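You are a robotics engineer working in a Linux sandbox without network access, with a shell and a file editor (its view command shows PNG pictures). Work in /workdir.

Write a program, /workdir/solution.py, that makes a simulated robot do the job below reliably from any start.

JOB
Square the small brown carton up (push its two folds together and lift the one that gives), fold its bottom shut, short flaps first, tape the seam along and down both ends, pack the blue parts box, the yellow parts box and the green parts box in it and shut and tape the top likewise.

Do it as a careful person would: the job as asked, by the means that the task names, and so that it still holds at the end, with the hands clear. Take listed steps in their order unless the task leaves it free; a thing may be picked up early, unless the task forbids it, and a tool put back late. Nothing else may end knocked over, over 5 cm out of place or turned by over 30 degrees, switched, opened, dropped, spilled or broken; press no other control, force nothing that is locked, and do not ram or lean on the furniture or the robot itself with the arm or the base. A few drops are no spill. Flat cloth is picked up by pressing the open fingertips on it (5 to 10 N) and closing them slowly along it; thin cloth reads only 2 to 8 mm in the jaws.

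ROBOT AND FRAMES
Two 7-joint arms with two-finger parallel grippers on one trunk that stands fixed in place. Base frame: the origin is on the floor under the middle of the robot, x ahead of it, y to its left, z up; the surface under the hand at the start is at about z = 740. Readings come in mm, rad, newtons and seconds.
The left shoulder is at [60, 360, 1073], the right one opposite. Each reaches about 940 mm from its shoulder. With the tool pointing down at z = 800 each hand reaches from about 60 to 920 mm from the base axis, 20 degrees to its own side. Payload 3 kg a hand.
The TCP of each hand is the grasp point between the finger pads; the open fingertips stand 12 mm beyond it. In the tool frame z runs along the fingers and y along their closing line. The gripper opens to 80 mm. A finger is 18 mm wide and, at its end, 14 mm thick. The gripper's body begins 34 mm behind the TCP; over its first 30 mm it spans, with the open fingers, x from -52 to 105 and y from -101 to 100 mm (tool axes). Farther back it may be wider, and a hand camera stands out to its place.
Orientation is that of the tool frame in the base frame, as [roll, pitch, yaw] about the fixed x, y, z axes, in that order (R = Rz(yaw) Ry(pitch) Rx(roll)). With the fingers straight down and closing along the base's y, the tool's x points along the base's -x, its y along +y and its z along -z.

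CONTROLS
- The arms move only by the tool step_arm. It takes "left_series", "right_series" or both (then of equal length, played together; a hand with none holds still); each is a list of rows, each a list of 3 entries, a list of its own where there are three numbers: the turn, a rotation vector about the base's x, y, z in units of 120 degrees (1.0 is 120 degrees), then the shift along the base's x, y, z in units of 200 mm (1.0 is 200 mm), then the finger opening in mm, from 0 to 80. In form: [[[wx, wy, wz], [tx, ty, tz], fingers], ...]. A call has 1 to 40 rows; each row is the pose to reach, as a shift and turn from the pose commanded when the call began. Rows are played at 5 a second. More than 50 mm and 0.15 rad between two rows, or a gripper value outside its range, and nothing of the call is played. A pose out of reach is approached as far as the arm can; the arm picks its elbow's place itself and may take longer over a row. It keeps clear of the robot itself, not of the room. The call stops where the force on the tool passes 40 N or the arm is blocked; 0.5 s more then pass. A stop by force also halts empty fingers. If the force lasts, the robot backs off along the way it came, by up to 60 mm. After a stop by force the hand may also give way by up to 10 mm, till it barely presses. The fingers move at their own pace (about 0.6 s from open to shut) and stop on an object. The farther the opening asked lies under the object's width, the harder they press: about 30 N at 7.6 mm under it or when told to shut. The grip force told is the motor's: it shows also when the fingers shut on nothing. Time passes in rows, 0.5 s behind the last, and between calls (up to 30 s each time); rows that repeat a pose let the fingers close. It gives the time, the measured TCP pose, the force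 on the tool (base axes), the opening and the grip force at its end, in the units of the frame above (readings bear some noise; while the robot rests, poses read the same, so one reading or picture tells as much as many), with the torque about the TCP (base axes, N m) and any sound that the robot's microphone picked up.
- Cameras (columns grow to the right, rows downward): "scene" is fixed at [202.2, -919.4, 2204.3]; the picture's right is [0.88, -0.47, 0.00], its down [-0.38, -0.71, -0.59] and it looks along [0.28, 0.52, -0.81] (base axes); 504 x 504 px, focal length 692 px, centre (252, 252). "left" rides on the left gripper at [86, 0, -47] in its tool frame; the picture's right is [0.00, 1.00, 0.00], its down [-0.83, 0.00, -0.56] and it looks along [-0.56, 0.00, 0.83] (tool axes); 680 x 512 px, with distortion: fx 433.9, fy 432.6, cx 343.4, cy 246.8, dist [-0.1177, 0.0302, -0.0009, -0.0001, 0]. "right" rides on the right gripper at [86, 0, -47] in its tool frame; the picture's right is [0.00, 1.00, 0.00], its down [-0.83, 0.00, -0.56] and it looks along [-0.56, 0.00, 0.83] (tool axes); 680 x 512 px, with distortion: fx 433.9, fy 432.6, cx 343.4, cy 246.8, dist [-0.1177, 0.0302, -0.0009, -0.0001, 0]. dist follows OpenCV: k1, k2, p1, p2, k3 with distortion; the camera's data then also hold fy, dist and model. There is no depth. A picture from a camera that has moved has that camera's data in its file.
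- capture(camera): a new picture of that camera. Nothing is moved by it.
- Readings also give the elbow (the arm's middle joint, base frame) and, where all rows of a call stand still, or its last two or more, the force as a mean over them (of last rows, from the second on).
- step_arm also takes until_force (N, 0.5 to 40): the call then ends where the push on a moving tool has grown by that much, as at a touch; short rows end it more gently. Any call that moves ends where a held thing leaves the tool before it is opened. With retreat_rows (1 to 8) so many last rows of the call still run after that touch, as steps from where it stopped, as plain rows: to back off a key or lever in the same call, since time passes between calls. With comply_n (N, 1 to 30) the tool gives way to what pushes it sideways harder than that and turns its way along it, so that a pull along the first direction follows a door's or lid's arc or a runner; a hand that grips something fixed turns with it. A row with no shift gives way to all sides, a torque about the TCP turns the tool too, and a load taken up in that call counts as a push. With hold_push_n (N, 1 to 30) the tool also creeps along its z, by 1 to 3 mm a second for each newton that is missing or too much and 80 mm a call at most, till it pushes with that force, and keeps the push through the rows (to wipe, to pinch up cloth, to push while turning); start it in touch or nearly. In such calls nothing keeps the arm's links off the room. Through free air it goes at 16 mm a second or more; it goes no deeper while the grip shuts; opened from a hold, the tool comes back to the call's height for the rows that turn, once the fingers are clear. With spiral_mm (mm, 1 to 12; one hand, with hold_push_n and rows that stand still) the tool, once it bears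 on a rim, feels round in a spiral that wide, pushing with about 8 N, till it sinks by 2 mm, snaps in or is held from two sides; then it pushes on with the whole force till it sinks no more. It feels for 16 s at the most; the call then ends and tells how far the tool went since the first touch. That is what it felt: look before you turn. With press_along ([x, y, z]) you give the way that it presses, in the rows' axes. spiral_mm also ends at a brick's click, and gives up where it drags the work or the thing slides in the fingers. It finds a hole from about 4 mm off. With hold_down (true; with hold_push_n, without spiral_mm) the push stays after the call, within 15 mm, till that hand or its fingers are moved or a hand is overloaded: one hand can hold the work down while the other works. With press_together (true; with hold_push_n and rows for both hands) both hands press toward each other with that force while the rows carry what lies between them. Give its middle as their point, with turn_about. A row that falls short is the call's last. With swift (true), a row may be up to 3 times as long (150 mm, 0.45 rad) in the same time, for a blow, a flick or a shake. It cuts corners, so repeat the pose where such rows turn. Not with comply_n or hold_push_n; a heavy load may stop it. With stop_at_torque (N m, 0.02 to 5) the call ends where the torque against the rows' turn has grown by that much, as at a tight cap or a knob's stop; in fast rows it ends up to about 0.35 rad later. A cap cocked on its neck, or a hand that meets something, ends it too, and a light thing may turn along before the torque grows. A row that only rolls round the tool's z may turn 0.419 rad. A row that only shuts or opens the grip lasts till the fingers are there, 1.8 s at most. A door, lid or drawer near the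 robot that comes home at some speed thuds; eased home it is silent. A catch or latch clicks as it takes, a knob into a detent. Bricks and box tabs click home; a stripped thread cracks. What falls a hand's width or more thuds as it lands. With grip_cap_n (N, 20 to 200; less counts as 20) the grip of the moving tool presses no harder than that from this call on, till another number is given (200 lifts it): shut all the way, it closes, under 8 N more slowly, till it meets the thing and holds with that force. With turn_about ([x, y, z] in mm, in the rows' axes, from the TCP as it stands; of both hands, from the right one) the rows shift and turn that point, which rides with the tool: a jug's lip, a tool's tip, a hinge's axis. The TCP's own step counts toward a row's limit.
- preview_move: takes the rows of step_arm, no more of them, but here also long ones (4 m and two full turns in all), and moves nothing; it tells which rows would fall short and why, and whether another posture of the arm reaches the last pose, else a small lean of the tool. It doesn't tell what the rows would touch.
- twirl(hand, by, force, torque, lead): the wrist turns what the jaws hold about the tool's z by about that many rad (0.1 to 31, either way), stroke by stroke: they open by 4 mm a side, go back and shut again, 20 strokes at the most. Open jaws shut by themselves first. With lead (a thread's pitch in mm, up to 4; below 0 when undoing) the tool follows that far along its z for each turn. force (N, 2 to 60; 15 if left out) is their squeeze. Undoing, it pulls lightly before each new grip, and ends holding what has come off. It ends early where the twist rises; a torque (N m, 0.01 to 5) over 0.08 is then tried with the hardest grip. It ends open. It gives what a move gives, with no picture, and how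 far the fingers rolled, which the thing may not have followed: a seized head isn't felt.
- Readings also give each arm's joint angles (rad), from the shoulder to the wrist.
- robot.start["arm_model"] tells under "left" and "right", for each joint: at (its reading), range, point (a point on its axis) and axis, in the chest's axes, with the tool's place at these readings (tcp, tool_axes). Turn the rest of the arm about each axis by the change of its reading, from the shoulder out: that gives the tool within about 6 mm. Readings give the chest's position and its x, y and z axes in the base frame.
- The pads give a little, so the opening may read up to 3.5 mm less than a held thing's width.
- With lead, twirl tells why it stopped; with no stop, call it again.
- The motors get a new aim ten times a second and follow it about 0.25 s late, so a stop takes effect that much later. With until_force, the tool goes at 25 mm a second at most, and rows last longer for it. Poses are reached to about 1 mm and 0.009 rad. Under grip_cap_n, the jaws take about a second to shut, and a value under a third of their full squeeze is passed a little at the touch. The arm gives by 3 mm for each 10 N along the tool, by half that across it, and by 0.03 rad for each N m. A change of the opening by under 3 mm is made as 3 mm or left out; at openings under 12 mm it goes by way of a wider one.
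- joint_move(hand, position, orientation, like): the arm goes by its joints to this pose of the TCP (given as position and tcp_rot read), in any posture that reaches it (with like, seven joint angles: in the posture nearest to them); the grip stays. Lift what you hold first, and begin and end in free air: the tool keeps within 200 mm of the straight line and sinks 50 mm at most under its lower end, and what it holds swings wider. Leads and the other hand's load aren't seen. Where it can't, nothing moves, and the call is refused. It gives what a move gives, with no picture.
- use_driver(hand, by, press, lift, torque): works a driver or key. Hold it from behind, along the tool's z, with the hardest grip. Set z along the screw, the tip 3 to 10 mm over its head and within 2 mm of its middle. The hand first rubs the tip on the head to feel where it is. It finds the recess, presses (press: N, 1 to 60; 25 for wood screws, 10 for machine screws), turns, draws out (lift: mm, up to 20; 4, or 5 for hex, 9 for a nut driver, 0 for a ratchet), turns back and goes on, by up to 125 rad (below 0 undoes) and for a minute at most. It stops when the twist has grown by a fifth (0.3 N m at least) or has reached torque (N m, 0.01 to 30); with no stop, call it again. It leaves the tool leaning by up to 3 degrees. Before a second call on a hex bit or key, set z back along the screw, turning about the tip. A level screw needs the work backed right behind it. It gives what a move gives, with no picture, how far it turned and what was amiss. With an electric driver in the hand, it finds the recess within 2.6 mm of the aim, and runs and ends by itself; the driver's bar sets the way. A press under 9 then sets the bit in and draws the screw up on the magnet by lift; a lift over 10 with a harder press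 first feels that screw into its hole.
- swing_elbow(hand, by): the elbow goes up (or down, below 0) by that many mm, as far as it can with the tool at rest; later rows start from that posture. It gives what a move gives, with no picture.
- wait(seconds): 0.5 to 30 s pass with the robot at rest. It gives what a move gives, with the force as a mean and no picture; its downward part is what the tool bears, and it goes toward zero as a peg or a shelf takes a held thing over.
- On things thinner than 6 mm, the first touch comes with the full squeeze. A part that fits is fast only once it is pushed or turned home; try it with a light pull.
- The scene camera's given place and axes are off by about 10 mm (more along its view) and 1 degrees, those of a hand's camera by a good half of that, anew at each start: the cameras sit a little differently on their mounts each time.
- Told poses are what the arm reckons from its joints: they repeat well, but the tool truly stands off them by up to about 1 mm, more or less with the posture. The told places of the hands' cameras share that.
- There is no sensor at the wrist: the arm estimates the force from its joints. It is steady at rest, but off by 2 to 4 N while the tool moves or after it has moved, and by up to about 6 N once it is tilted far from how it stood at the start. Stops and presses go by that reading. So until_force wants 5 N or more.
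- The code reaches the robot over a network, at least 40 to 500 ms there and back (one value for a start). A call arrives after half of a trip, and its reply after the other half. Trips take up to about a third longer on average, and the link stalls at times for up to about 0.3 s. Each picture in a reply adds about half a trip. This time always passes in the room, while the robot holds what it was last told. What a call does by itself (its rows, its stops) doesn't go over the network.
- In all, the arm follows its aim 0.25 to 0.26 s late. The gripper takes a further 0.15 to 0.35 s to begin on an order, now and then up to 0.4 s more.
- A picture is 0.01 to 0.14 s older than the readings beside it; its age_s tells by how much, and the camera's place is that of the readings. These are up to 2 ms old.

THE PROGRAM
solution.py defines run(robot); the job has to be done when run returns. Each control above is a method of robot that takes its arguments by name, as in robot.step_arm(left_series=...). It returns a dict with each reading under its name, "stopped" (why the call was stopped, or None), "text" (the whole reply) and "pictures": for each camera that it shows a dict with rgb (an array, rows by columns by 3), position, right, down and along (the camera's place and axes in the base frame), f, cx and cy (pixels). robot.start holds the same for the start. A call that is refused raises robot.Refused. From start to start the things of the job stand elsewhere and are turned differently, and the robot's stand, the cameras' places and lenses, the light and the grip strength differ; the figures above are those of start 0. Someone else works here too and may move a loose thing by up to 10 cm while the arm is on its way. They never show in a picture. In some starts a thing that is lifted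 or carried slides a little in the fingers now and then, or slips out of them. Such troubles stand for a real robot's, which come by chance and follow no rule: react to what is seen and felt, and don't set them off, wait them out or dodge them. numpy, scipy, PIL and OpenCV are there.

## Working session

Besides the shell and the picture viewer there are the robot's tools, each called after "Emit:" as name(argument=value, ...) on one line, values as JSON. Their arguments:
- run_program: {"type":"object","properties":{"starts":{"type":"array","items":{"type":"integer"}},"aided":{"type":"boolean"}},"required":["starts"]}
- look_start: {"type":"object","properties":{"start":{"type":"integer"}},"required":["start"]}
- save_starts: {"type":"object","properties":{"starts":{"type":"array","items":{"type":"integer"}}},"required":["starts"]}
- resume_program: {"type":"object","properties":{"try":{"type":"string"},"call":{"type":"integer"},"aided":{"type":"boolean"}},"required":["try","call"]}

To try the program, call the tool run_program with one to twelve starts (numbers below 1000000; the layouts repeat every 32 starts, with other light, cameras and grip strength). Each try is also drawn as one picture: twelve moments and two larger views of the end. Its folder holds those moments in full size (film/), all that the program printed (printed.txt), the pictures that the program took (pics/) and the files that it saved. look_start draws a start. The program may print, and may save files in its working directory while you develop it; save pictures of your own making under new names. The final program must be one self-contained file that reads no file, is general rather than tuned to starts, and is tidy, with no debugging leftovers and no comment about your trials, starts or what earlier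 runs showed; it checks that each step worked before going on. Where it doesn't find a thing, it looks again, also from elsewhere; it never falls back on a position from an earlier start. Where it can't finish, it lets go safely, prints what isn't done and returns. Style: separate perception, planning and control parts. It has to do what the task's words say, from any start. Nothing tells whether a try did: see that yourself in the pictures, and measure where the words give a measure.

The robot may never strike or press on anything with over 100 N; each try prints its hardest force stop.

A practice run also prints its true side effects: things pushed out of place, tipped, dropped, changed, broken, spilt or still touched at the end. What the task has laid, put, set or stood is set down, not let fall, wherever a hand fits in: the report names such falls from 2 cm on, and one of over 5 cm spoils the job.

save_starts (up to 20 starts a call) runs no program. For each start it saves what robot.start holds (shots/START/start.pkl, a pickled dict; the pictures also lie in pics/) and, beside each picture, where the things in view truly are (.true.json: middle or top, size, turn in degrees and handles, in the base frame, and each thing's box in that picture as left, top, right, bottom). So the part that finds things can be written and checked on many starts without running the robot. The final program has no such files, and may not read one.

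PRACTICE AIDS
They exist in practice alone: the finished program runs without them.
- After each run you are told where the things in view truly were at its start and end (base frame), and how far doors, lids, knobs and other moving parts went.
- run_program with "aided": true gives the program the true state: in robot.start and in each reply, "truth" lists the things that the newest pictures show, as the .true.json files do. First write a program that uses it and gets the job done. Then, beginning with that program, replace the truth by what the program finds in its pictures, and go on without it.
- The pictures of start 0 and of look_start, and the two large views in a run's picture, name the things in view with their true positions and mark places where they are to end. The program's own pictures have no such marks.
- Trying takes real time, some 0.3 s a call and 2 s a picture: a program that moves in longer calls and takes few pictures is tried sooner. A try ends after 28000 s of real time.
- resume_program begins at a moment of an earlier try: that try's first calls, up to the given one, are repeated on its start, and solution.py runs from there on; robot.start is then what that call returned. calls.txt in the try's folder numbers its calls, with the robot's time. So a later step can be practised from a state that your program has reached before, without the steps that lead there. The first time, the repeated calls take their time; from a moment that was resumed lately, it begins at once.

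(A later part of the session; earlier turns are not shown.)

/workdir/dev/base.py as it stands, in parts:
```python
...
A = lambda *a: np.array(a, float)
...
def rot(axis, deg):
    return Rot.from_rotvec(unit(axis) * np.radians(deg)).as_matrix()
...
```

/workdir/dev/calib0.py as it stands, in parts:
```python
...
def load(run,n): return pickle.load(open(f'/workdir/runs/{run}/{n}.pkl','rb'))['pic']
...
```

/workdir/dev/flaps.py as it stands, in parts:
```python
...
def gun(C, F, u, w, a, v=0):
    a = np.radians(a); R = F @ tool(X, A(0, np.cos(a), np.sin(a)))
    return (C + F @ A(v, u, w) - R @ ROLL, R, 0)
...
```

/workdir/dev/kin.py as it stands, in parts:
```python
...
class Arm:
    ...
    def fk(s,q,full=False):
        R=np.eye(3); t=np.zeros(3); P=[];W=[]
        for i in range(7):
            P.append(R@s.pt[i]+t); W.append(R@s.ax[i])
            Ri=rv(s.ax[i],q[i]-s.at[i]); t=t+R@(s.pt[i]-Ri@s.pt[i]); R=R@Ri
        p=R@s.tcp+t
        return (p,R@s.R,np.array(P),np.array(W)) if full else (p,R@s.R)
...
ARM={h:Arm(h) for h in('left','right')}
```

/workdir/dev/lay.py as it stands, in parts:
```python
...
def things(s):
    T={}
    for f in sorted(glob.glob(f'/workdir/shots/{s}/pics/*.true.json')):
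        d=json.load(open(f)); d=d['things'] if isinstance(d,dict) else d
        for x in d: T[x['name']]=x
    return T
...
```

View /tmp/m.png

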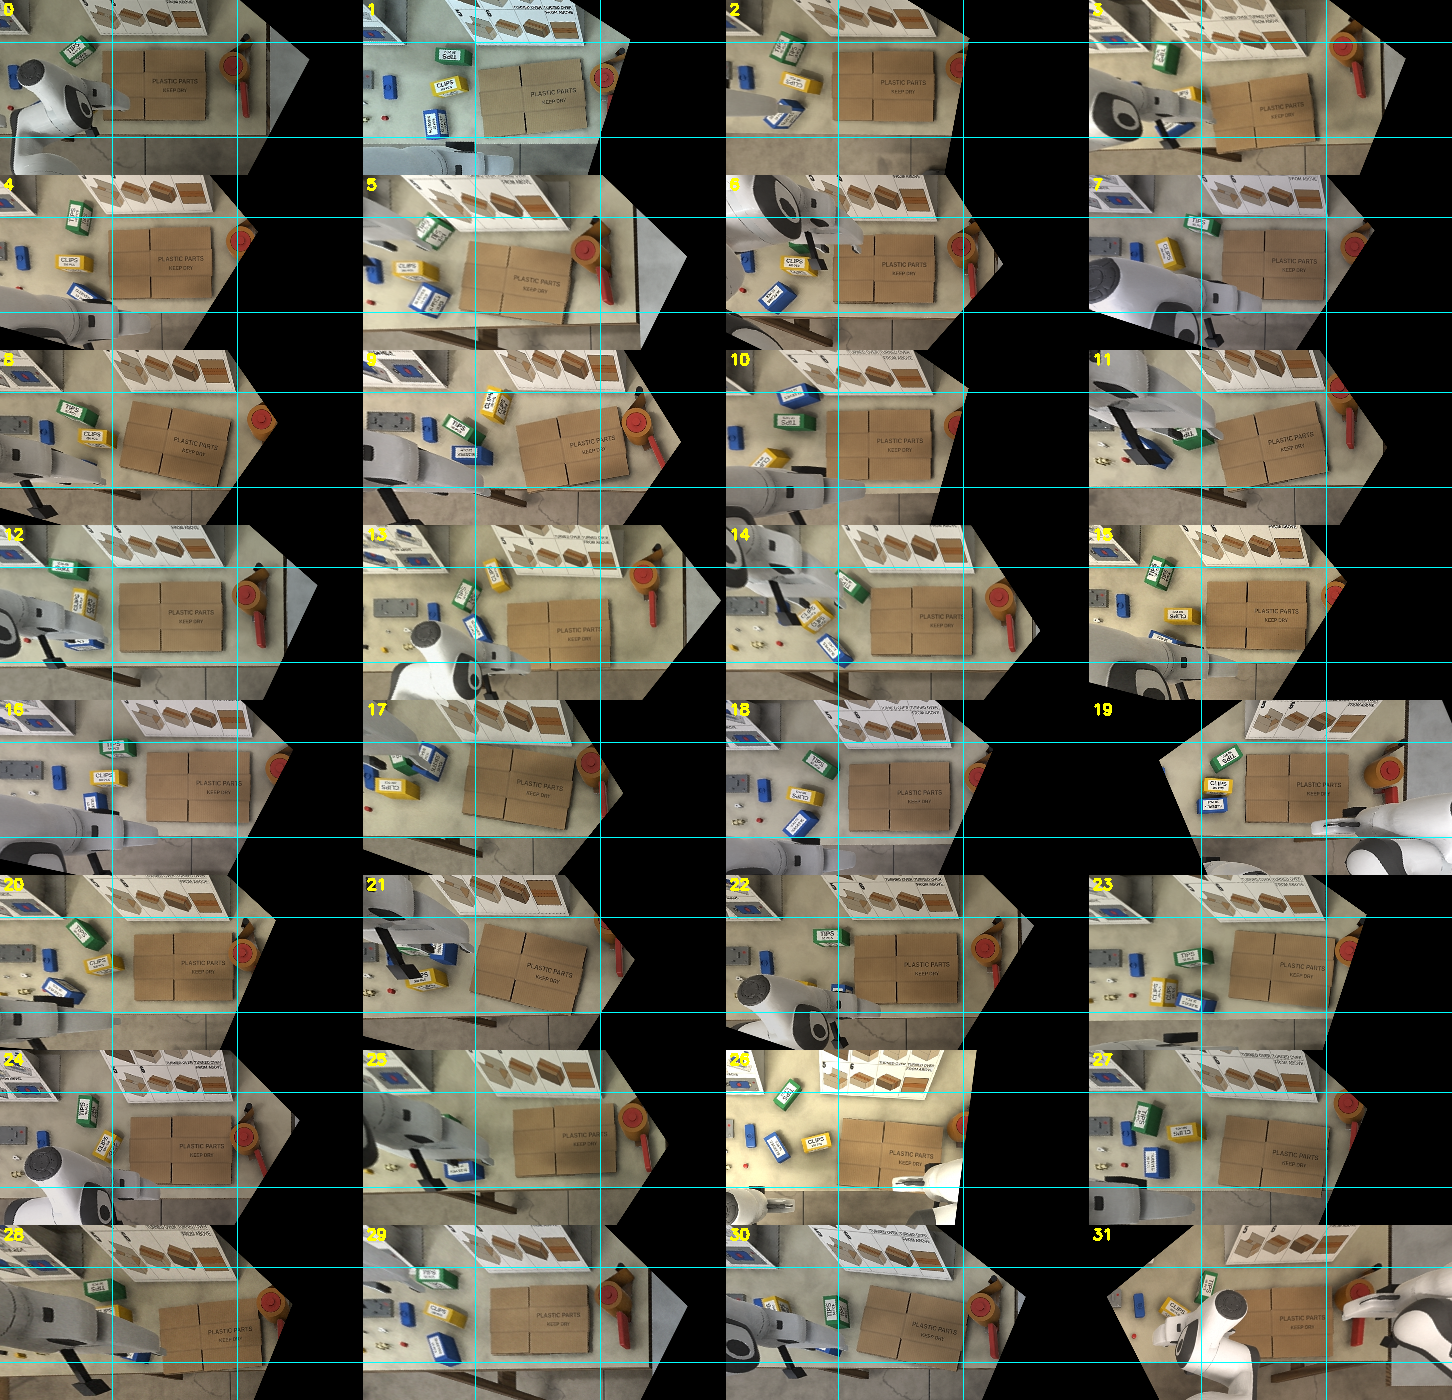

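```bash
cd /workdir; for r in 016 018 020 023 027 028 029; do echo "== $r"; sed -n '/^def run/,$p' runs/${r}_start10/solution.py | cut -c1-210; done
```

```text
== 016
def run(robot):
    b = Bot(robot, 30)
    RR = tool(-Z, -Y); RL = tool(A(0, -0.05, -1), Y)
    p0 = A(720, -380, 761.5)
    arc = lambda a, o: p0 + A(0, 170 * (1 - np.cos(a)) + o, 170 * (np.sin(a) - np.sin(np.radians(2))))
    b.cmd['right'] = (arc(np.radians(40), -5), RR); b.cmd['left'] = (A(700, 29, 753), RL); b.gap['left'] = 12
    yB = -219
    def right(th):
        a = np.radians(th)
        top = 746.9 + 170 * np.sin(a)
        y = yB - 170 * np.cos(a)
        return (A(720, y - 9 + np.interp(th, [41, 60, 90], [7, 6, 5]), top + 12 - np.interp(th, [41, 90], [4, 7])), RR, 30)
    def left(th):
        a = np.radians(th)
        return (A(700, 29 + max(0, 39 - 49 / np.tan(a)) + np.interp(th, [90, 100], [0, 8]), 753 + np.interp(th, [50, 60], [0, 2])), RL, 12)
    prev = 41
    for th in (50, 60, 70, 80, 86, 92, 98, 80, 60):
        ths = np.linspace(prev, th, 6)[1:]; prev = th
        b.play({'right': [right(t) for t in ths], 'left': [left(t) for t in ths]} if th != 80 or b.r.n < 40 else {'right': [right(t) for t in ths]}); b.say(f'th {th}')
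        b.truth(th)
        if b.last['stopped']: break
        if th == 80 and b.r.n > 42: break
    p = b.cmd['right'][0]
    b.move(right=[(p + A(0, -40, 0),), (p + A(0, -110, -25),), (p + A(0, -160, -25),)], step=10); b.say('away')
    b.truth('away', name='sq')
    b.r.wait(seconds=10)
    b.truth('away')
== 018
def run(robot):
    b = Bot(robot, 44)
    RR = tool(-Z, -Y)
    p = b.cmd['right'][0]
    b.move(right=[(A(720, -214, 923.5), RR), (A(720, -229, 923.5), RR)], step=5); b.say('sq')
    T = b.truth('sq'); print(T['C left bottom flap'], T['C back bottom flap'])
    H = A(683, 20, 801)
    def left(psi, r=52, off=3):
        a = np.radians(psi); ph = np.radians(np.interp(psi, [0, 60, 120], [60, 45, 15]))
        z = A(np.cos(ph), -np.sin(ph), 0)
        tip = H + r * A(-np.cos(a), -np.sin(a), 0) + off * A(-np.sin(a), np.cos(a), 0)
        return (tip - 12 * z, tool(z, Z), 0)
    p, R, _ = left(0, off=30)
    b.move(left=[(A(540, 200, 900), R, 0), (p + A(-40, 0, 0), R, 0), (p, R, 0)]); b.say('ready'); print(b.last['left_joint angles'])
    b.move(left=left(0, off=10)); prev = 0
    for psi in (30, 60, 90, 105, 120, 135, 90, 60, 30):
        b.play({'left': [left(t, off=np.interp(t, [0, 90], [10, 5])) for t in np.linspace(prev, psi, 5)[1:]] }); prev = psi; b.say(f'psi {psi}')
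        b.truth(psi, ('scene', 'left'), f'f{psi}')
        if b.last['stopped']: break
== 020
def run(robot):
    b = Bot(robot, 90)
    p = b.cmd['right'][0]
    b.move(right=(p + A(0, 0, 8),), step=3, hold=3); b.say()
    b.truth('lift', ('scene', 'left'), 'a')
    b.move(right=(p + A(0, -10, 40),), step=5, hold=3); b.say()
    b.move(right=(A(550, -450, 1050),), hold=3); b.say()
    b.truth('away', ('scene', 'left'), 'b')
    b.r.wait(seconds=20)
    b.truth('away', ('scene', 'left'), 'c')
== 023
def run(robot):
    b = Bot(robot, 100)
    C0 = A(755.5, -95, 828.5); w = rot(Z, -11) @ -X; v = Z; u = np.cross(v, w)
    F0 = np.column_stack([u, v, w])
    G = tool(-Z, -X)           # in carton frame
    def hand(C, F, gap, out=0): return (C + F @ A(0, 87, 114 + out), F @ G, gap)
    b.move(left=[(A(540, 20, 830),), (A(530, 0, 915),)], right=(A(520, -430, 1000), tool(-Z, -X), 80))
    b.move(left=hand(C0, F0, 40, 70)); b.say('pre'); print(b.last['left_joint angles'])
    b.move(left=hand(C0, F0, 40), step=15, hold=1)
    b.move(left=hand(C0, F0, 0), hold=5); b.say('grip')
    C1 = A(650, -30, 900)
    b.move(left=hand(C1, F0, 0), step=15, hold=3); b.say('lift')
    for a0, a1 in ((0, 45), (45, 90)):
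        b.play({'left': [hand(C1 + Z * 30 * np.sin(np.radians(min(2 * a, 90))), F0 @ rot(X, -a), 0) for a in np.linspace(a0, a1, 12)[1:]]}); b.say(a1); print(b.last['left_joint angles'])
        if b.last['stopped']: return
    F2 = np.eye(3)
    b.move(left=hand(A(690, -30, 910), F2, 0), ang=0.08, hold=2); b.say('yaw'); print(b.last['left_joint angles'])
    b.truth('yaw')
    for z in (880, 877, 874, 871, 868):
        b.move(left=hand(A(690, -30, z), F2, 0), step=8, hold=3); b.say(z); b.truth(z)
    b.move(left=hand(A(690, -30, 876), F2, 0), hold=2)
    b.move(left=hand(A(690, -30, 876), F2, 30), hold=4)
    b.move(left=hand(A(690, -30, 876), F2, 30, 80), hold=1)
    b.truth('stand', ('scene', 'left'), 'st')
== 027
def run(robot):
    b = Bot(robot, 147)
    C = A(650.5, -13, 923)
    R = leaned(10); comp = lambda t: np.interp(t, [0, 15, 40, 60], [4, 4, 1, 0])
    arc = lambda psi, cp=0: short_arc(C, 1, psi, cp, R, 22)
    b.move(right=[(arc(53)[0] + 40 * Z, R, 0), arc(53)], hold=1)
    b.play({'right': [arc(t) for t in np.linspace(53, 120, 10)] + [arc(120)] * 2}); b.say('l', 'r'); b.truth(120)
    b.move(right=(arc(120)[0] + A(0, 0, 115),), step=12, hold=3); b.truth('off', ('scene', 'right'), 'a')
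    for e in (-1, 1):
        arc = lambda psi, cp=0: long_arc(C, e, psi, cp, DOWN)
        b.move(right=[arc(0, -20)], hold=1)
        b.move(right=arc(0, 4), step=8, hold=3); b.say('press', 'r')
        prev = 0
        for psi in (20, 45, 80, 92):
            b.play({'right': [arc(t, comp(t)) for t in np.linspace(prev, psi, 6)[1:]] + [arc(psi, comp(psi))] * 2}); prev = psi; b.say(psi, 'r')
            b.truth(psi)
            if b.last['stopped']: return
        b.move(right=[(arc(92)[0] + A(e * 20, 0, 50),), (arc(92)[0] + A(e * 20, 0, 110),)], step=12, hold=3); b.truth('off', ('scene', 'right'), f'b{e}')
== 028
def run(robot):
    b = Bot(robot, 153)
    C, F = cframe(b.truth('go', ('scene', 'right'))); print(C, F[:, 0].tolist())
    R = F @ leaned(28)
    def hold(w, gap=80): return (C + F @ A(11, 0, w + 1.7) - R @ A(-9, 0, 12), R, gap)
    RL = F @ tool(A(0, -np.cos(np.radians(20)), -np.sin(np.radians(20))), Z)
    def arc(psi, comp, out=0):
        a = np.radians(psi)
        return (C + F @ (A(-86.5, 95 + out, 4) + (85 - comp) * A(np.sin(a), 0, np.cos(a)) + np.sin(a) * A(-4, 0, 1.7)) - RL @ A(-9, 0, 12), RL, 0)
    b.move(right=hold(95), left=arc(0, -30, 80), hold=2)
    b.move(right=hold(-2), step=10, hold=2); b.say('hold'); b.truth('hold', ('scene', 'right'), 'h')
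    b.move(left=arc(0, -15), hold=1)
    b.move(left=arc(0, 5), step=8, hold=3); b.say('press')
    comp = lambda t: np.interp(t, [0, 15, 40, 60], [5, 5, 2, 0]); prev = 0
    for psi in (8, 16, 30, 45, 60):
        b.play({'left': [arc(t, comp(t)) for t in np.linspace(prev, psi, 4)[1:]] + [arc(psi, comp(psi))] * 2}); prev = psi; b.say(psi)
        b.truth(psi, ('scene', 'left'), f'a{psi}')
        if b.last['stopped']: return
    b.move(right=[(hold(20)[0] + F @ A(8, 0, 0),), (hold(100)[0] + F @ A(15, 0, 0),)], step=12, hold=2); b.truth('left', ('scene', 'left'), 'l')
    b.play({'left': [arc(t, 0) for t in np.linspace(60, 90, 6)[1:]] + [arc(90, 0)] * 2}); b.say(90); b.truth(90, ('scene', 'left'), 'a90')
== 029
def run(robot):
    b = Bot(robot, 182)
    b.gap['left'] = 0
    p = b.cmd['right'][0]
    b.move(right=[(p + A(-8, 0, 45), leaned(15)), (p + A(-25, 0, 110), DOWN), (A(600, -400, 1050), DOWN)], step=15)
    C, F = cframe(b.truth('go', ('scene', 'left'))); print(C, F[:, 0].tolist())
    RL = F @ SIDE
    def arc(psi, comp, out=0):
        a = np.radians(psi)
        return (C + F @ (A(86.5, 95 + out, 4) + (85 - comp) * A(-np.sin(a), 0, np.cos(a)) + np.sin(a) * A(4, 0, 1.7)) - RL @ A(-9, 0, 12), RL, 0)
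    p = b.cmd['left'][0]
    b.move(left=[(p + A(-15, 0, 50),), (p + A(-15, 0, 105),), arc(-2, -15)], step=15, hold=1); b.truth('rest', ('scene', 'left'), 'r')
    b.move(left=arc(-2, 5), step=8, hold=3); b.say('press', 'l')
    comp = lambda t: np.interp(t, [0, 15, 40, 60], [5, 5, 2, 0]); prev = -2
    for psi in (30, 60, 90):
        b.play({'left': [arc(t, comp(t)) for t in np.linspace(prev, psi, 8)[1:]] + [arc(psi, comp(psi))] * 2}); prev = psi; b.say(psi, 'l')
        T = b.truth(psi, ('scene', 'left'), f'a{psi}')
        if b.last['stopped']: return
    C, F = cframe(T); RL = F @ SIDE
    def hold(w, gap): return (C + F @ A(0, 95, w + 5.7) - RL @ A(-9, 0, 12), RL, gap)
    b.move(left=[(arc(90, 0)[0] + A(15, 0, 40),), (arc(90, 0)[0] + A(15, 0, 75),), hold(75, 56)], step=15, hold=3); b.truth('both', ('scene', 'left'), 'b')
    b.move(left=hold(-4, 56), step=8, hold=3); b.say('hold', 'l'); b.truth('hold', ('scene', 'left'), 'h')
    Rg = rot(Z, 5); R = Rg @ DOWN
    P = A(662, -548, 769) + Rg @ A(45, 0, 0)
    b.move(right=[(P + A(0, 0, 120), R, 60), (P, R, 60)], hold=1)
    b.move(right=(P, R, 0), hold=5)
    b.move(right=[(P + A(0, 0, 60), R, 0), (A(560, -480, 1000), R, 0)], step=25); b.say('gun', 'r')
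    g = gun(C, F, -136, 90, 80)
    jmove(b, 'right', g[0] + A(0, -60, 0), g[1], [0.48, -0.07, -0.06, 2.23, -2.46, 0.71, -0.73])
    b.truth('ready', ('scene', 'left', 'right'), 'g')
```

```bash
cd /workdir; for r in 009 010 011 012 013 014 015; do echo "== $r"; sed -n '/^def run/,$p' runs/${r}_start10/solution.py | cut -c1-200 | head -22; done; grep -v '^   T' runs/009_start10/printed.txt | cut -c1-150 | head -30;  cut -c1-150 runs/010_start10/printed.txt | head -20; cut -c1-150 runs/016_start10/printed.txt | head -30
```

```text
== 009
def run(robot):
    b = Bot(robot)
    RL = tool(A(0, -0.05, -1), Y)
    RR = tool(A(0, 0, -1), -Y)
    b.move(left=(A(700, 45, 800), RL, 12), right=(A(720, -420, 800), RR, 30), hold=1); b.say('above')
    b.move(left=(A(700, 40, 753),), right=(A(720, -410, 761.5),), hold=1); b.say('down')
    b.move(left=(A(700, 29, 753),), right=(A(720, -400, 761.5),), hold=1); b.say('in')
    b.truth('in')
    for y in (-396, -392, -388, -384, -380):
        b.move(right=(A(720, y, 761.5),), hold=2); b.say(f'press {y}')
        T = b.truth('press', ('scene', 'right'), f'p{y}')
        print({n: x['now'] for n, x in T.items() if 'wall' in n})
        if b.last['stopped']: break
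== 010
def run(robot):
    b = Bot(robot, 17)
    RR = b.cmd['right'][1]
    b.cmd['right'] = (A(720, -380, 761.5), RR); b.cmd['left'] = (A(700, 29, 753), b.cmd['left'][1]); b.gap['left'] = 12
    p0 = A(720, -380, 761.5)
    prev = 2
    for th in (3.5, 5, 8, 12, 20, 30, 40):
        path = []
        for a in np.radians(np.linspace(prev, th, 4)[1:]):
            path.append((p0 + A(0, 170 * (1 - np.cos(a)) - (0 if th < 10 else 5), 170 * (np.sin(a) - np.sin(np.radians(2)))), RR, 30))
        prev = th
        b.play({'right': path}); b.say(f'th {th}')
        b.truth(th, name=f'b{th}')
        if b.last['stopped']: break
    b.snap('left', 'b_l'); b.snap('right', 'b_r')
== 011
def run(robot):
    b = Bot(robot, 30)
    RR = b.cmd['right'][1]
    p0 = A(720, -380, 761.5)
    arc = lambda a, o: p0 + A(0, 170 * (1 - np.cos(a)) + o, 170 * (np.sin(a) - np.sin(np.radians(2))))
    b.cmd['right'] = (arc(np.radians(40), -5), RR); b.cmd['left'] = (A(700, 29, 753), b.cmd['left'][1]); b.gap['left'] = 12
    prev = 40
    for th, o in ((45, -10), (50, -12), (55, -12), (45, -20), (35, -25), (25, -25), (15, -25)):
        path = [(arc(a, o), RR, 30) for a in np.radians(np.linspace(prev, th, 4)[1:])]
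        prev = th
        b.play({'right': path + path[-1:] * 2}); b.say(f'th {th}')
        b.truth(th)
        if b.last['stopped']: break
    b.move(right=(b.cmd['right'][0] + A(0, -20, 0),)); b.say('away')
    b.truth('away')
    b.r.wait(seconds=5)
    b.truth('away')
== 012
def run(robot):
    b = Bot(robot)
    Rg = rot(Z, 5); R = Rg @ DOWN
    P = A(662, -548, 769) + Rg @ A(45, 0, 0)
    b.move(right=(P + A(0, 0, 120), R, 60), left=cam_pose(A(560, 0, 1050), A(720, -270, 800), X+Z))
    b.move(right=(P, R, 60), hold=1)
    b.snap('right', 'g0')
    b.move(right=(P, R, 0), hold=5); b.say('grip')
    b.move(right=(P + A(0, 0, 30), R, 0), step=10, hold=3); b.say('lift'); print(b.last['right_moment'])
    b.truth('lift', ('right', 'scene'), 'g1'); print([x for x in b.cap['truth'] if 'tape' in x['name']])
    b.move(right=(A(640, -420, 920), R, 0), step=25, hold=3); b.say('lift'); print(b.last['right_moment'])
    b.snap('left', 'g2'); print([x for x in b.cap['truth'] if 'tape' in x['name']])
    R1 = rot(X, 90) @ DOWN
    b.move(right=(A(620, -280, 950), R1, 0), step=25, ang=.08, hold=3); b.say('upright'); print(b.last['right_moment'], b.last['right_joint angles'])
    b.snap('left', 'g3'); print([x for x in b.cap['truth'] if 'tape' in x['name']])
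    R2 = rot(Y, 60) @ R1
    b.move(right=(A(680, -280, 1000), R2, 0), step=25, ang=.08, hold=3); b.say('pitched'); print(b.last['right_moment'], b.last['right_joint angles'])
    b.snap('left', 'g4'); print([x for x in b.cap['truth'] if 'tape' in x['name']])
    b.snap('scene', 'g5')
== 013
def run(robot):
    b = Bot(robot, 12)
    def st(tag):
        p, R = b.meas('right'); print(tag, b.r.n, 'roller', p + R @ ROLL, 'F', b.F('right'), 'M', b.last['right_moment'], 'gap', b.last['right_finger_gap'])
    b.move(left=cam_pose(A(680, -60, 930), A(760, -280, 770), Z), right=gp((830, -280, 790), 60), hold=2); st('above')
    b.snap('left', 't0')
    b.move(right=gp((830, -280, 755), 60), until_force=5, step=3); st('touch')
    b.snap('left', 't1')
    b.move(right=gp((830, -280, 762), 60), hold=3); st('press')
    b.snap('left', 't2')
    for x in (810, 770, 720, 670):
        b.move(right=gp((x, -280, 762), 60), step=8, hold=0); st(f'pull{x}')
        b.snap('left', f't{x}')
    print([x for x in b.cap['truth'] if 'tape' in x['name'] or x['name']=='small brown carton'])
== 014
def run(robot):
    b = Bot(robot, 25)
    def st(tag):
        p, R = b.meas('right'); print(tag, b.r.n, 'roller', p + R @ ROLL, 'F', b.F('right'), 'M', b.last['right_moment'], 'gap', b.last['right_finger_gap'])
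    b.move(right=gp((670, -280, 800), 60), left=cam_pose(A(640, 120, 1000), A(740, -220, 770), Z))
    for y, a, z, xs in ((-190, 80, 758, (760, 690)), (-110, 95, 760, (760, 690)), (-340, 45, 750, (690, 780))):
        b.move(right=[gp((xs[0], y, 800), a), gp((xs[0], y, 772), a)], hold=1)
        b.move(right=gp((xs[0], y, z), a), step=3, hold=5); st('press')
        b.move(right=gp((xs[1], y, z), a), step=5); st('pull')
        b.move(right=gp((xs[1], y, 800), a), step=8); st('up')
        b.snap('left', f'u{a}')
    b.move(right=(A(550,-450,1050),))
    b.move(left=cam_pose(A(600, -100, 1000), A(730, -220, 750), X))
    b.snap('left', 'u')
== 015
def run(robot):
    b = Bot(robot, 30)
    RR = tool(-Z, -Y); RL = tool(A(0, -0.05, -1), Y)
    p0 = A(720, -380, 761.5)
    arc = lambda a, o: p0 + A(0, 170 * (1 - np.cos(a)) + o, 170 * (np.sin(a) - np.sin(np.radians(2))))
    b.cmd['right'] = (arc(np.radians(40), -5), RR); b.cmd['left'] = (A(700, 29, 753), RL); b.gap['left'] = 12
    yB = -219
    def right(th):
        a = np.radians(th)
        ov = np.interp(th, [41, 56, 80, 86], [4, 4, 47, 50])
        top = 746.9 + 170 * np.sin(a)
        y = yB - 170 * np.cos(a) if th < 90 else yB + (170 * np.sin(a) - 48) * np.tan(a - np.pi / 2)
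        return (A(720, y - 9 + np.interp(th, [41, 60, 90], [7, 4, 0]), top + 12 - ov), RR, 30)
    def left(th):
        a = np.radians(min(th, 86))
        return (A(700, 29 + max(0, 42 - 49 / np.tan(a)) + np.interp(th, [86, 100, 130], [0, 60, 150]), 753 + np.interp(th, [50, 60, 90, 130], [0, 3, 3, 100])), RL, 12)
    prev = 41
    for th in (50, 60, 70, 80, 86, 95, 105, 115, 122):
        ths = np.linspace(prev, th, 6)[1:]; prev = th
        b.play({'right': [right(t) for t in ths], 'left': [left(t) for t in ths]}); b.say(f'th {th}')
        b.truth(th)
        if b.last['stopped']: break
[1] t=3.8 above | l p[700.   44.1 800.3] F[-1.2 -0.8  0.1] g12.5/0 | r p[ 720.  -420.7  799.7] F[ 0.5  0.2 -0.7] g30.1/0
[2] t=5.1 down | l p[699.6  40.  752.6] F[ 1.9  0.2 -0.5] g12.5/0 | r p[ 719.7 -410.6  761.3] F[-0.1  1.1  0.5] g30.1/0
[3] t=6.2 in | l p[699.8  28.9 752.7] F[ 0.5  1.1 -0.8] g12.5/0 | r p[ 720.1 -400.7  761.5] F[ 1.   0.4 -1.1] g30.1/0
[5] t=7.9 press -396 | l p[700.3  29.9 752.4] F[-0.2  3.5 -0.4] g12.5/0 | r p[ 719.9 -398.8  761.3] F[ 1.1 -2.3 -1.2] g30.1/0
{'C left wall': 2.0, 'C back wall': 178.0, 'C right wall': 2.0}
[8] t=9.9 press -392 | l p[700.5  31.9 752.3] F[1.2 6.5 0.3] g12.5/0 | r p[ 719.6 -396.5  761.4] F[ 0.8 -6.5 -1.2] g29.8/0
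{'C right wall': 2.0, 'C left wall': 2.0, 'C back wall': 178.0}
  off right [ 719.7 -394.4  761.4] [ 720.  -388.   761.5]
[11] t=11.9 press -388 | l p[700.8  33.8 752. ] F[ 0.3 10.6  1.3] g12.5/0 | r p[ 719.7 -394.4  761.4] F[ 0.5 -9.7 -1.4] g29.8/0
{'C right wall': 2.0, 'C left wall': 2.0, 'C back wall': 178.0}
  off right [ 719.9 -392.6  761.7] [ 720.  -384.   761.5]
[14] t=14.0 press -384 | l p[701.3  35.9 752.4] F[-0.6 13.1  2.3] g12.5/0 | r p[ 719.9 -392.6  761.7] F[  1.8 -14.   -1.9] g29.8/0
{'C right wall': 2.2, 'C left wall': 2.2, 'C back wall': 177.8}
  off right [ 720.  -390.7  761.9] [ 720.  -380.   761.5]
[17] t=16.0 press -380 | l p[701.9  37.3 752.3] F[-1.  15.8  3.1] g12.5/0 | r p[ 720.  -390.7  761.9] F[  1.9 -17.2  -2. ] g29.8/0
{'C right wall': 2.2, 'C left wall': 2.2, 'C back wall': 177.8}
  off right [ 720.3 -390.6  766.5] [ 720.  -379.7  765.9]
[18] t=17.3 th 3.5 | l p[701.8  37.5 752.5] F[-0.9 15.8  3. ] g12.5/0 | r p[ 720.3 -390.6  766.5] F[  2.2 -18.1  -1.9] g29.8/0
   T 3.5 [731.0, -92.0, 742.0] yaw -90.0 tilt 0 bbf=0 btf=0 bw=176 fbf=0 ftf=0 lbf=0 ltf=0 lw=4 rbf=-0 rw=4
  off right [ 720.2 -390.1  770.9] [ 720.  -379.4  770.4]
[20] t=19.0 th 5 | l p[701.8  37.5 752.5] F[-1.2 16.2  3.3] g12.5/0 | r p[ 720.2 -390.1  770.9] F[  1.5 -18.   -2.4] g29.8/0
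   T 5 [731.0, -92.0, 742.0] yaw -90.0 tilt 0 bbf=0 btf=0 bw=175 fbf=0 lbf=0 ltf=0 lw=5 rbf=-0 rtf=-0 rw=5
  off right [ 720.1 -389.   780.3] [ 720.  -378.3  779.2]
[22] t=20.7 th 8 | l p[701.9  37.6 752.4] F[-0.4 15.7  2. ] g12.2/0 | r p[ 720.1 -389.   780.3] F[  1.5 -17.1  -0.5] g29.8/0
   T 8 [731.0, -92.0, 742.0] yaw -90.0 tilt 0 bbf=0 btf=0 bw=172 fbf=0 lbf=0 ltf=0 lw=8 rbf=-0 rtf=-0 rw=8
  off right [ 720.4 -389.5  791.1] [ 720.  -381.3  790.9]
[24] t=22.3 th 12 | l p[701.4  35.2 752. ] F[ 1.1 13.7  1. ] g12.5/0 | r p[ 720.4 -389.5  791.1] F[  1.5 -12.6   0.3] g29.8/0
   T 12 [730.0, -94.0, 742.0] yaw -90.0 tilt 0 bbf=0 btf=0 bw=168 fbf=0 lbf=0 ltf=0 lw=12 rbf=-0 rtf=-0 rw=12
  off right [ 720.1 -382.7  815.1] [ 720.  -374.7  813.7]
[26] t=24.0 th 20 | l p[701.3  35.5 752. ] F[ 1.  14.   1.2] g12.5/0 | r p[ 720.1 -382.7  815.1] F[  1.8 -13.4   1.3] g29.8/0
   T 20 [730.0, -94.0, 742.0] yaw -90.0 tilt 0 bbf=0 btf=0 bw=160 fbf=0 lbf=0 ltf=0 lw=20 rbf=-0 rtf=-0 rw=20
  off right [ 720.9 -369.3  843.9] [ 720.  -362.2  840.6]
[28] t=25.7 th 30 | l p[701.4  35.6 752. ] F[ 1.5 14.   0.8] g12.5/0 | r p[ 720.9 -369.3  843.9] F[  0.  -12.5   4.2] g30.1/0
   T 30 [730.0, -95.0, 742.0] yaw -90.0 tilt 0 bbf=0 btf=0 bw=149 fbf=0 lbf=0 ltf=0 lw=31 rbf=-0 rtf=-0 rw=31
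  off right [ 720.6 -351.6  868.8] [ 720.  -345.2  864.8]
[30] t=27.3 th 40 | l p[701.4  35.6 752. ] F[ 1.3 14.   0.8] g12.5/0 | r p[ 720.6 -351.6  868.8] F[ 1.7 -9.8  5. ] g29.8/0
[31] t=29.1 th 50 | l p[700.8  33.9 752.1] F[ 0.2 10.3  0.3] g12.5/0 | r p[ 720.4 -334.9  887.3] F[ 0.5 -6.   4.1] g30.1/0
   T 50 [730.0, -97.0, 742.0] yaw -90.0 tilt 0 bbf=0 btf=0 bw=129 fbf=0 ftf=0 lbf=0 ltf=0 lw=51 rbf=-0 rtf=-0 rw=51
[33] t=31.1 th 60 | l p[700.9  40.3 757.1] F[-0.6  3.3  5.6] g12.5/0 | r p[ 720.3 -311.5  903.1] F[ 0.2 -6.4  2.5] g30.1/0
   T 60 [729.0, -96.0, 742.0] yaw -90.0 tilt 0 bbf=0 btf=0 bw=120 fbf=0 ftf=0 lbf=0 ltf=0 lw=60 rbf=-0 rtf=-0 rw=60
[35] t=33.2 th 70 | l p[701.2  51.9 758.3] F[-0.4  5.8  4.9] g12.5/0 | r p[ 720.3 -285.1  915.4] F[-0.3 -6.4  4.2] g30.1/0
   T 70 [730.0, -96.0, 742.0] yaw -90.0 tilt 0 bbf=0 btf=0 bw=110 fbf=0 ftf=0 lbf=0 ltf=0 lw=70 rbf=-0 rtf=-0 rw=70
[37] t=35.3 th 80 | l p[701.7  62.7 759.3] F[-2.   8.3  6.7] g12.5/0 | r p[ 720.7 -256.3  923.4] F[ 0.5 -5.9  5.7] g30.1/0
   T 80 [730.0, -96.0, 742.0] yaw -89.0 tilt 0 bbf=0 btf=0 bw=100 fbf=0 ftf=0 lbf=0 ltf=0 lw=80 rbf=-0 rtf=-0 rw=80
  off left [702.1  69.3 759.5] [700.   64.6 755. ]
[39] t=37.3 th 86 | l p[702.1  69.3 759.5] F[-2.2 10.6  6.1] g12.5/0 | r p[ 721.  -238.4  925.7] F[ 0.4 -7.5  5.5] g30.1/0
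   T 86 [730.0, -97.0, 742.0] yaw -89.0 tilt 0 bbf=0 btf=0 bw=94 fbf=0 ftf=0 lbf=0 ltf=0 lw=86 rbf=-0 rtf=-0 rw=86
[41] t=39.4 th 92 | l p[701.7  75.2 757.3] F[-0.1  7.4  3.2] g12.5/0 | r p[ 720.9 -220.2  926.1] F[-0.5 -4.8  6.8] g29.8/0
   T 92 [730.0, -100.0, 742.0] yaw -89.0 tilt 0 bbf=0 btf=0 bw=87 fbf=0 ftf=0 lbf=0 ltf=0 lw=93 rbf=-0 rtf=-0 rw=93
[43] t=41.5 th 98 | l p[701.1  84.7 755.7] F[0.5 7.5 1.2] g12.5/0 | r p[ 720.8 -202.3  924.4] F[-0.1 -4.   6. ] g29.8/0
   T 98 [730.0, -100.0, 742.0] yaw -89.0 tilt 0 bbf=0 btf=0 bw=81 fbf=0 ftf=0 lbf=0 ltf=0 lw=99 rbf=-0 rtf=-0 rw=99
[45] t=43.5 th 80 | l p[699.8  81.  755.2] F[ 0.  -0.3  0.5] g12.5/0 | r p[ 721.3 -253.1  924.7] F[ 1.9 -1.7  8.4] g29.8/0
   T 80 [730.0, -100.0, 742.0] yaw -89.0 tilt 0 bbf=0 btf=0 bw=98 fbf=0 ftf=0 lbf=0 ltf=0 lw=82 rbf=-0 rtf=-0 rw=82
[47] t=48.0 away | l p[700.   81.1 755. ] F[ 0.2  0.3 -0.1] g12.5/0 | r p[ 719.7 -412.9  894.6] F[ 0.5  0.  -0.5] g30.1/0
   T away [730.0, -97.0, 742.0] yaw -90.0 tilt 0 bbf=0 btf=0 bw=145 fbf=0 ftf=0 lbf=0 ltf=0 lw=35 rbf=-0 rtf=-0 rw=35
   T away [730.0, -97.0, 742.0] yaw -90.0 tilt 0 bbf=0 btf=0 bw=145 fbf=0 ftf=0 lbf=0 ltf=0 lw=35 rbf=-0 rtf=-0 rw=35
```

```bash
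cd /workdir; cat > /tmp/t.py <<'EOF'
import sys; sys.path.insert(0,'/workdir/dev')
exec(open('/workdir/dev/base.py').read()); exec(open('/workdir/dev/flaps.py').read())
from kin import *
from lay import things
np.set_printoptions(precision=2)
print(sorted({things(s)['small brown carton']['centre'][2] for s in range(32)}))
for s in (0,3,9,19):
    st=pickle.load(open(f'shots/{s}/start.pkl','rb')); print(s,st['chest position'],st['left_position'],st['right_position'],st['right_joint angles'], st['right_tcp_rot'])
print(ARM['left'].rg.T)
def step(a,q,p,R,w,q0):
    for k in range(12):
        pp,RR,P,W=a.fk(q,True); e=np.r_[(p-pp)/300,Rot.from_matrix(R@RR.T).as_rotvec()]
        J=np.vstack([np.cross(W,pp-P).T/300,W.T]); Jp=J.T@np.linalg.inv(J@J.T+1e-4*np.eye(6))
        q=q+Jp@e+(np.eye(7)-Jp@J)@(w*(q0-q)*(k<6))
    return q
a=ARM['right']; F=rot(Z,5); C=A(674.5,-11,923)
for w in (0,0.005,0.02,0.1):
  q=A(0.62,0.09,0.14,2.08,-1.7,1.42,-1.3); p0,R0=a.fk(q); p,R,_=gun(C,F,-160,40,90); rv=Rot.from_matrix(R@R0.T).as_rotvec()
  for t in np.linspace(0,1,9)[1:]: q=step(a,q,p0+(p-p0)*t,Rot.from_rotvec(rv*t).as_matrix()@R0,w,a.at)
  q=step(a,q,*gun(C,F,-160,24,95.6)[:2],w,a.at); print(w,q)
print([0.368, 0.012, -0.113, 2.203, -2.855, 0.658, -0.176])
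EOF
python3 /tmp/t.py; grep -n "joint" runs/0{17,18,19,23}_start10/printed.txt | head; grep -n "^\[[-0-9., ]*\]$" runs/0{18,19,23}_start10/printed.txt; sed -n '/^def run/,$p' runs/019_start10/solution.py; cut -c1-160 runs/019_start10/printed.txt
```

```text
[742.0]
0 [0.0, -0.1, 1073.0] [513.4, 238.0, 992.6] [557.0, -178.4, 1036.0] [0.234, -0.017, 0.115, 2.185, 0.002, 0.972, 0.347] [-3.141, 0.0, 3.141]
3 [0.0, 0.2, 1072.8] [515.4, 237.4, 1038.2] [544.7, -262.1, 997.2] [0.112, -0.065, 0.087, 2.349, 0.007, 0.855, 0.194] [-3.141, 0.0, -3.141]
9 [-0.1, 0.1, 1073.0] [479.8, 73.7, 1040.9] [420.9, -345.2, 1042.2] [0.024, -0.552, 0.016, 2.688, 0.009, 1.005, 0.033] [-3.141, 0.0, 3.141]
19 [-0.0, 0.1, 1073.0] [405.1, 65.1, 1064.7] [539.0, -344.3, 980.0] [0.023, -0.079, 0.009, 2.417, 0.002, 0.801, 0.03] [3.141, 0.002, -3.14]
[[-2.86 -1.73 -2.86  0.1  -2.86 -0.58 -3.65]
 [ 2.86  1.73  2.86  3.04  2.86  3.12  2.08]]
0 [ 0.37  0.01 -0.13  2.22 -2.9   0.67 -0.09]
0.005 [ 0.32  0.01 -0.08  2.22 -2.9   0.67 -0.09]
0.02 [ 0.24  0.01 -0.    2.22 -2.9   0.67 -0.09]
0.1 [ 0.18  0.01  0.06  2.22 -2.9   0.67 -0.1 ]
[0.368, 0.012, -0.113, 2.203, -2.855, 0.658, -0.176]
runs/018_start10/printed.txt:4:  stopped: short ['left hand out of reach, approached as far as the arm can: row 17 (row 17: joint 2, 5 at its end (1 is 
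runs/018_start10/printed.txt:7:  stopped: short ['left hand out of reach, approached as far as the arm can: row 1 (row 1: joint 2, 5 at its end (1 is at
runs/018_start10/printed.txt:6:[-1.529, 1.723, 1.271, 2.468, -2.864, 0.543, -1.491]
runs/023_start10/printed.txt:2:[0.625, 0.536, 0.22, 2.162, -2.491, 1.269, 1.208]
runs/023_start10/printed.txt:6:[0.384, 0.22, 0.199, 1.997, -1.079, 0.344, -0.271]
runs/023_start10/printed.txt:8:[0.529, 1.047, 0.049, 0.504, -0.049, 1.583, -1.215]
runs/023_start10/printed.txt:10:[0.649, 0.524, -0.257, 1.468, 0.141, 1.168, 0.367]
def run(robot):
    b = Bot(robot, 45)
    b.cmd['right'] = (A(720, -229, 923.5), tool(-Z, -Y))
    H = A(681, 21, 803)
    R = tool(A(1, 0, -0.08), Z)
    def left(psi, r=55, off=2):
        a = np.radians(psi)
        c = H + r * A(-np.cos(a), -np.sin(a), 0) + off * A(-np.sin(a), np.cos(a), 0)
        return (c + A(-12, 14 if psi <= 90 else np.interp(psi, [90, 110], [14, -14]), 0), R, 0)
    b.move(left=(A(560, 200, 950), None, 0))
    jmove(b, 'left', A(560, 120, 900), R, [0.2, 1.02, 0.58, 1.86, -2.68, 1.5, -0.58])
    b.move(left=[(A(540, 50, 810), R, 0), left(0, off=12)]); b.say('ready')
    prev = 0
    for psi in (30, 60, 80, 90, 60, 30, 60, 90, 105, 120, 135, 90, 60, 30):
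        b.play({'left': [left(t) for t in np.linspace(prev, psi, 5)[1:]] + [left(psi)] * 2}); prev = psi; b.say(f'psi {psi}')
        b.truth(psi, ('scene', 'left'), f'f{b.r.n}')
        if b.last['stopped']: break
  jm left None [0.66, 0.33, -0.02, 2.51, -2.46, 1.25, -0.18]
[48] t=53.1 ready | l p[614.5  46.1 802.7] F[ 0.9  3.9 -2.8] g0.0/19 | r p[ 720.9 -229.7  926.2] F[-0.1  0.5  9.6] g30.1/0
[49] t=55.0 psi 30 | l p[620.   10.1 802.9] F[ 0.2  9.2 -1.9] g0.0/19 | r p[ 721.  -230.5  926.2] F[ 2.1 -1.8  8.2] g30.1/0
   T 30 [730.0, -101.0, 742.0] yaw -89.0 tilt 0 bbf=0 btf=0 bw=90 fbf=0 ftf=0 lbf=26 ltf=0 lw=90 rbf=-0 rtf=-0 rw=90
[52] t=57.7 psi 60 | l p[639.1 -11.3 802.9] F[-1.   8.3 -3.3] g0.0/20 | r p[ 721.  -230.4  926.2] F[ 2.3 -1.6  8.1] g30.1/0
   T 60 [730.0, -101.0, 742.0] yaw -89.0 tilt 0 bbf=0 btf=0 bw=90 fbf=0 lbf=57 lw=90 rbf=-0 rtf=-0 rw=90
[55] t=60.3 psi 80 | l p[656.  -18.1 802.2] F[-2.8  6.8 -2.2] g0.0/19 | r p[ 721.3 -230.8  926.2] F[ 3.  -2.3  7.9] g29.8/0
   T 80 [733.0, -102.0, 742.0] yaw -91.0 tilt 0 bbf=-1 btf=0 bw=90 fbf=0 ftf=0 lbf=72 lw=90 rbf=-0 rtf=-0 rw=90
[58] t=63.0 psi 90 | l p[666.3 -20.3 802.2] F[-1.7  6.8 -3.3] g0.0/19 | r p[ 721.4 -230.6  926.2] F[ 3.4 -2.   7.6] g30.1/0
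   T 90 [735.0, -103.0, 742.0] yaw -91.0 tilt 0 bbf=-2 btf=0 bw=90 fbf=0 ftf=0 lbf=80 lw=90 rbf=-0 rtf=-0 rw=90
[61] t=65.6 psi 60 | l p[640.  -12.1 802.8] F[ 1.5  6.1 -3.4] g0.0/20 | r p[ 721.1 -229.6  926.3] F[ 3.4 -0.3  7.6] g30.1/0
   T 60 [735.0, -102.0, 742.0] yaw -91.0 tilt 0 bbf=-1 btf=0 bw=89 fbf=0 ftf=0 lbf=54 lw=91 rbf=-0 rtf=-0 rw=91
[64] t=68.2 psi 30 | l p[620.5   9.1 802.6] F[ 3.   4.3 -4.6] g0.0/19 | r p[ 721.1 -229.4  926.3] F[3.3 0.2 7.6] g30.1/0
   T 30 [734.0, -102.0, 742.0] yaw -91.0 tilt 0 bbf=-1 btf=0 bw=89 fbf=0 ftf=0 lbf=42 lw=91 rbf=-0 rtf=-0 rw=91
[67] t=70.9 psi 60 | l p[640.  -11.9 802.6] F[-0.5  4.7 -4.1] g0.0/19 | r p[ 721.1 -229.5  926.3] F[3.1 0.1 7.5] g30.1/0
   T 60 [735.0, -102.0, 742.0] yaw -91.0 tilt 0 bbf=-1 btf=0 bw=89 fbf=0 ftf=0 lbf=54 lw=91 rbf=-0 rtf=-0 rw=91
[70] t=73.5 psi 90 | l p[666.8 -20.  802.9] F[-2.5  4.3 -3.6] g0.0/20 | r p[ 721.1 -230.1  926.3] F[ 3.2 -0.8  7.7] g30.1/1
   T 90 [741.0, -105.0, 742.0] yaw -94.0 tilt 0 bbf=-1 btf=0 bw=89 fbf=0 ftf=0 lbf=73 lw=91 rbf=-0 rtf=-0 rw=91
[73] t=76.1 psi 105 | l p[682.1 -38.8 802.4] F[-0.6  6.2 -3.9] g0.0/19 | r p[ 721.2 -230.3  926.4] F[ 2.9 -1.3  7.7] g30.1/1
   T 105 [741.0, -105.0, 742.0] yaw -94.0 tilt 0 bbf=-3 btf=0 bw=89 fbf=0 ftf=0 lbf=89 lw=91 rbf=-0 rtf=-0 rw=91
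[76] t=78.8 psi 120 | l p[694.3 -43.  802.3] F[-0.8  3.3 -4.9] g0.0/19 | r p[ 721.4 -229.8  926.4] F[3.7 0.1 7.7] g30.4/1
   T 120 [744.0, -106.0, 742.0] yaw -96.0 tilt 0 bbf=-3 btf=0 bw=88 fbf=0 ftf=0 lbf=95 lw=92 rbf=-0 rtf=-0 rw=92
[79] t=81.4 psi 135 | l p[707.1 -33.5 802.6] F[ 0.4  5.1 -5.9] g0.0/19 | r p[ 721.4 -229.1  926. ] F[ 2.5 -0.4  7.3] g30.1/1
   T 135 [755.0, -103.0, 742.0] yaw -101.0 tilt 0 bbf=-3 btf=0 bw=89 fbf=0 ftf=0 lbf=92 lw=91 rbf=-0 rtf=-0 rw=91
[82] t=84.0 psi 90 | l p[667.4 -20.8 803.5] F[ 0.   3.4 -4.2] g0.0/20 | r p[ 721.3 -229.2  926. ] F[ 2.4 -0.3  7.3] g30.1/1
   T 90 [756.0, -103.0, 742.0] yaw -101.0 tilt 0 bbf=-1 btf=0 bw=89 fbf=0 ftf=0 lbf=61 lw=91 rbf=-0 rtf=-0 rw=91
[85] t=86.6 psi 60 | l p[640.1 -11.9 802.7] F[ 1.7  3.8 -3.1] g0.0/20 | r p[ 721.3 -229.2  926. ] F[ 2.3 -0.4  7.2] g30.1/0
   T 60 [756.0, -103.0, 742.0] yaw -101.0 tilt 0 bbf=-1 btf=0 bw=89 fbf=0 ftf=0 lbf=53 lw=91 rbf=-0 rtf=-0 rw=91
[88] t=89.2 psi 30 | l p[620.9   8.6 803. ] F[ 2.   4.1 -3.6] g0.0/20 | r p[ 721.3 -229.2  926. ] F[ 2.2 -0.3  7.2] g30.1/0
   T 30 [756.0, -103.0, 742.0] yaw -101.0 tilt 0 bbf=-1 btf=0 bw=89 fbf=0 ftf=0 lbf=53 lw=91 rbf=-0 rtf=-0 rw=91
```

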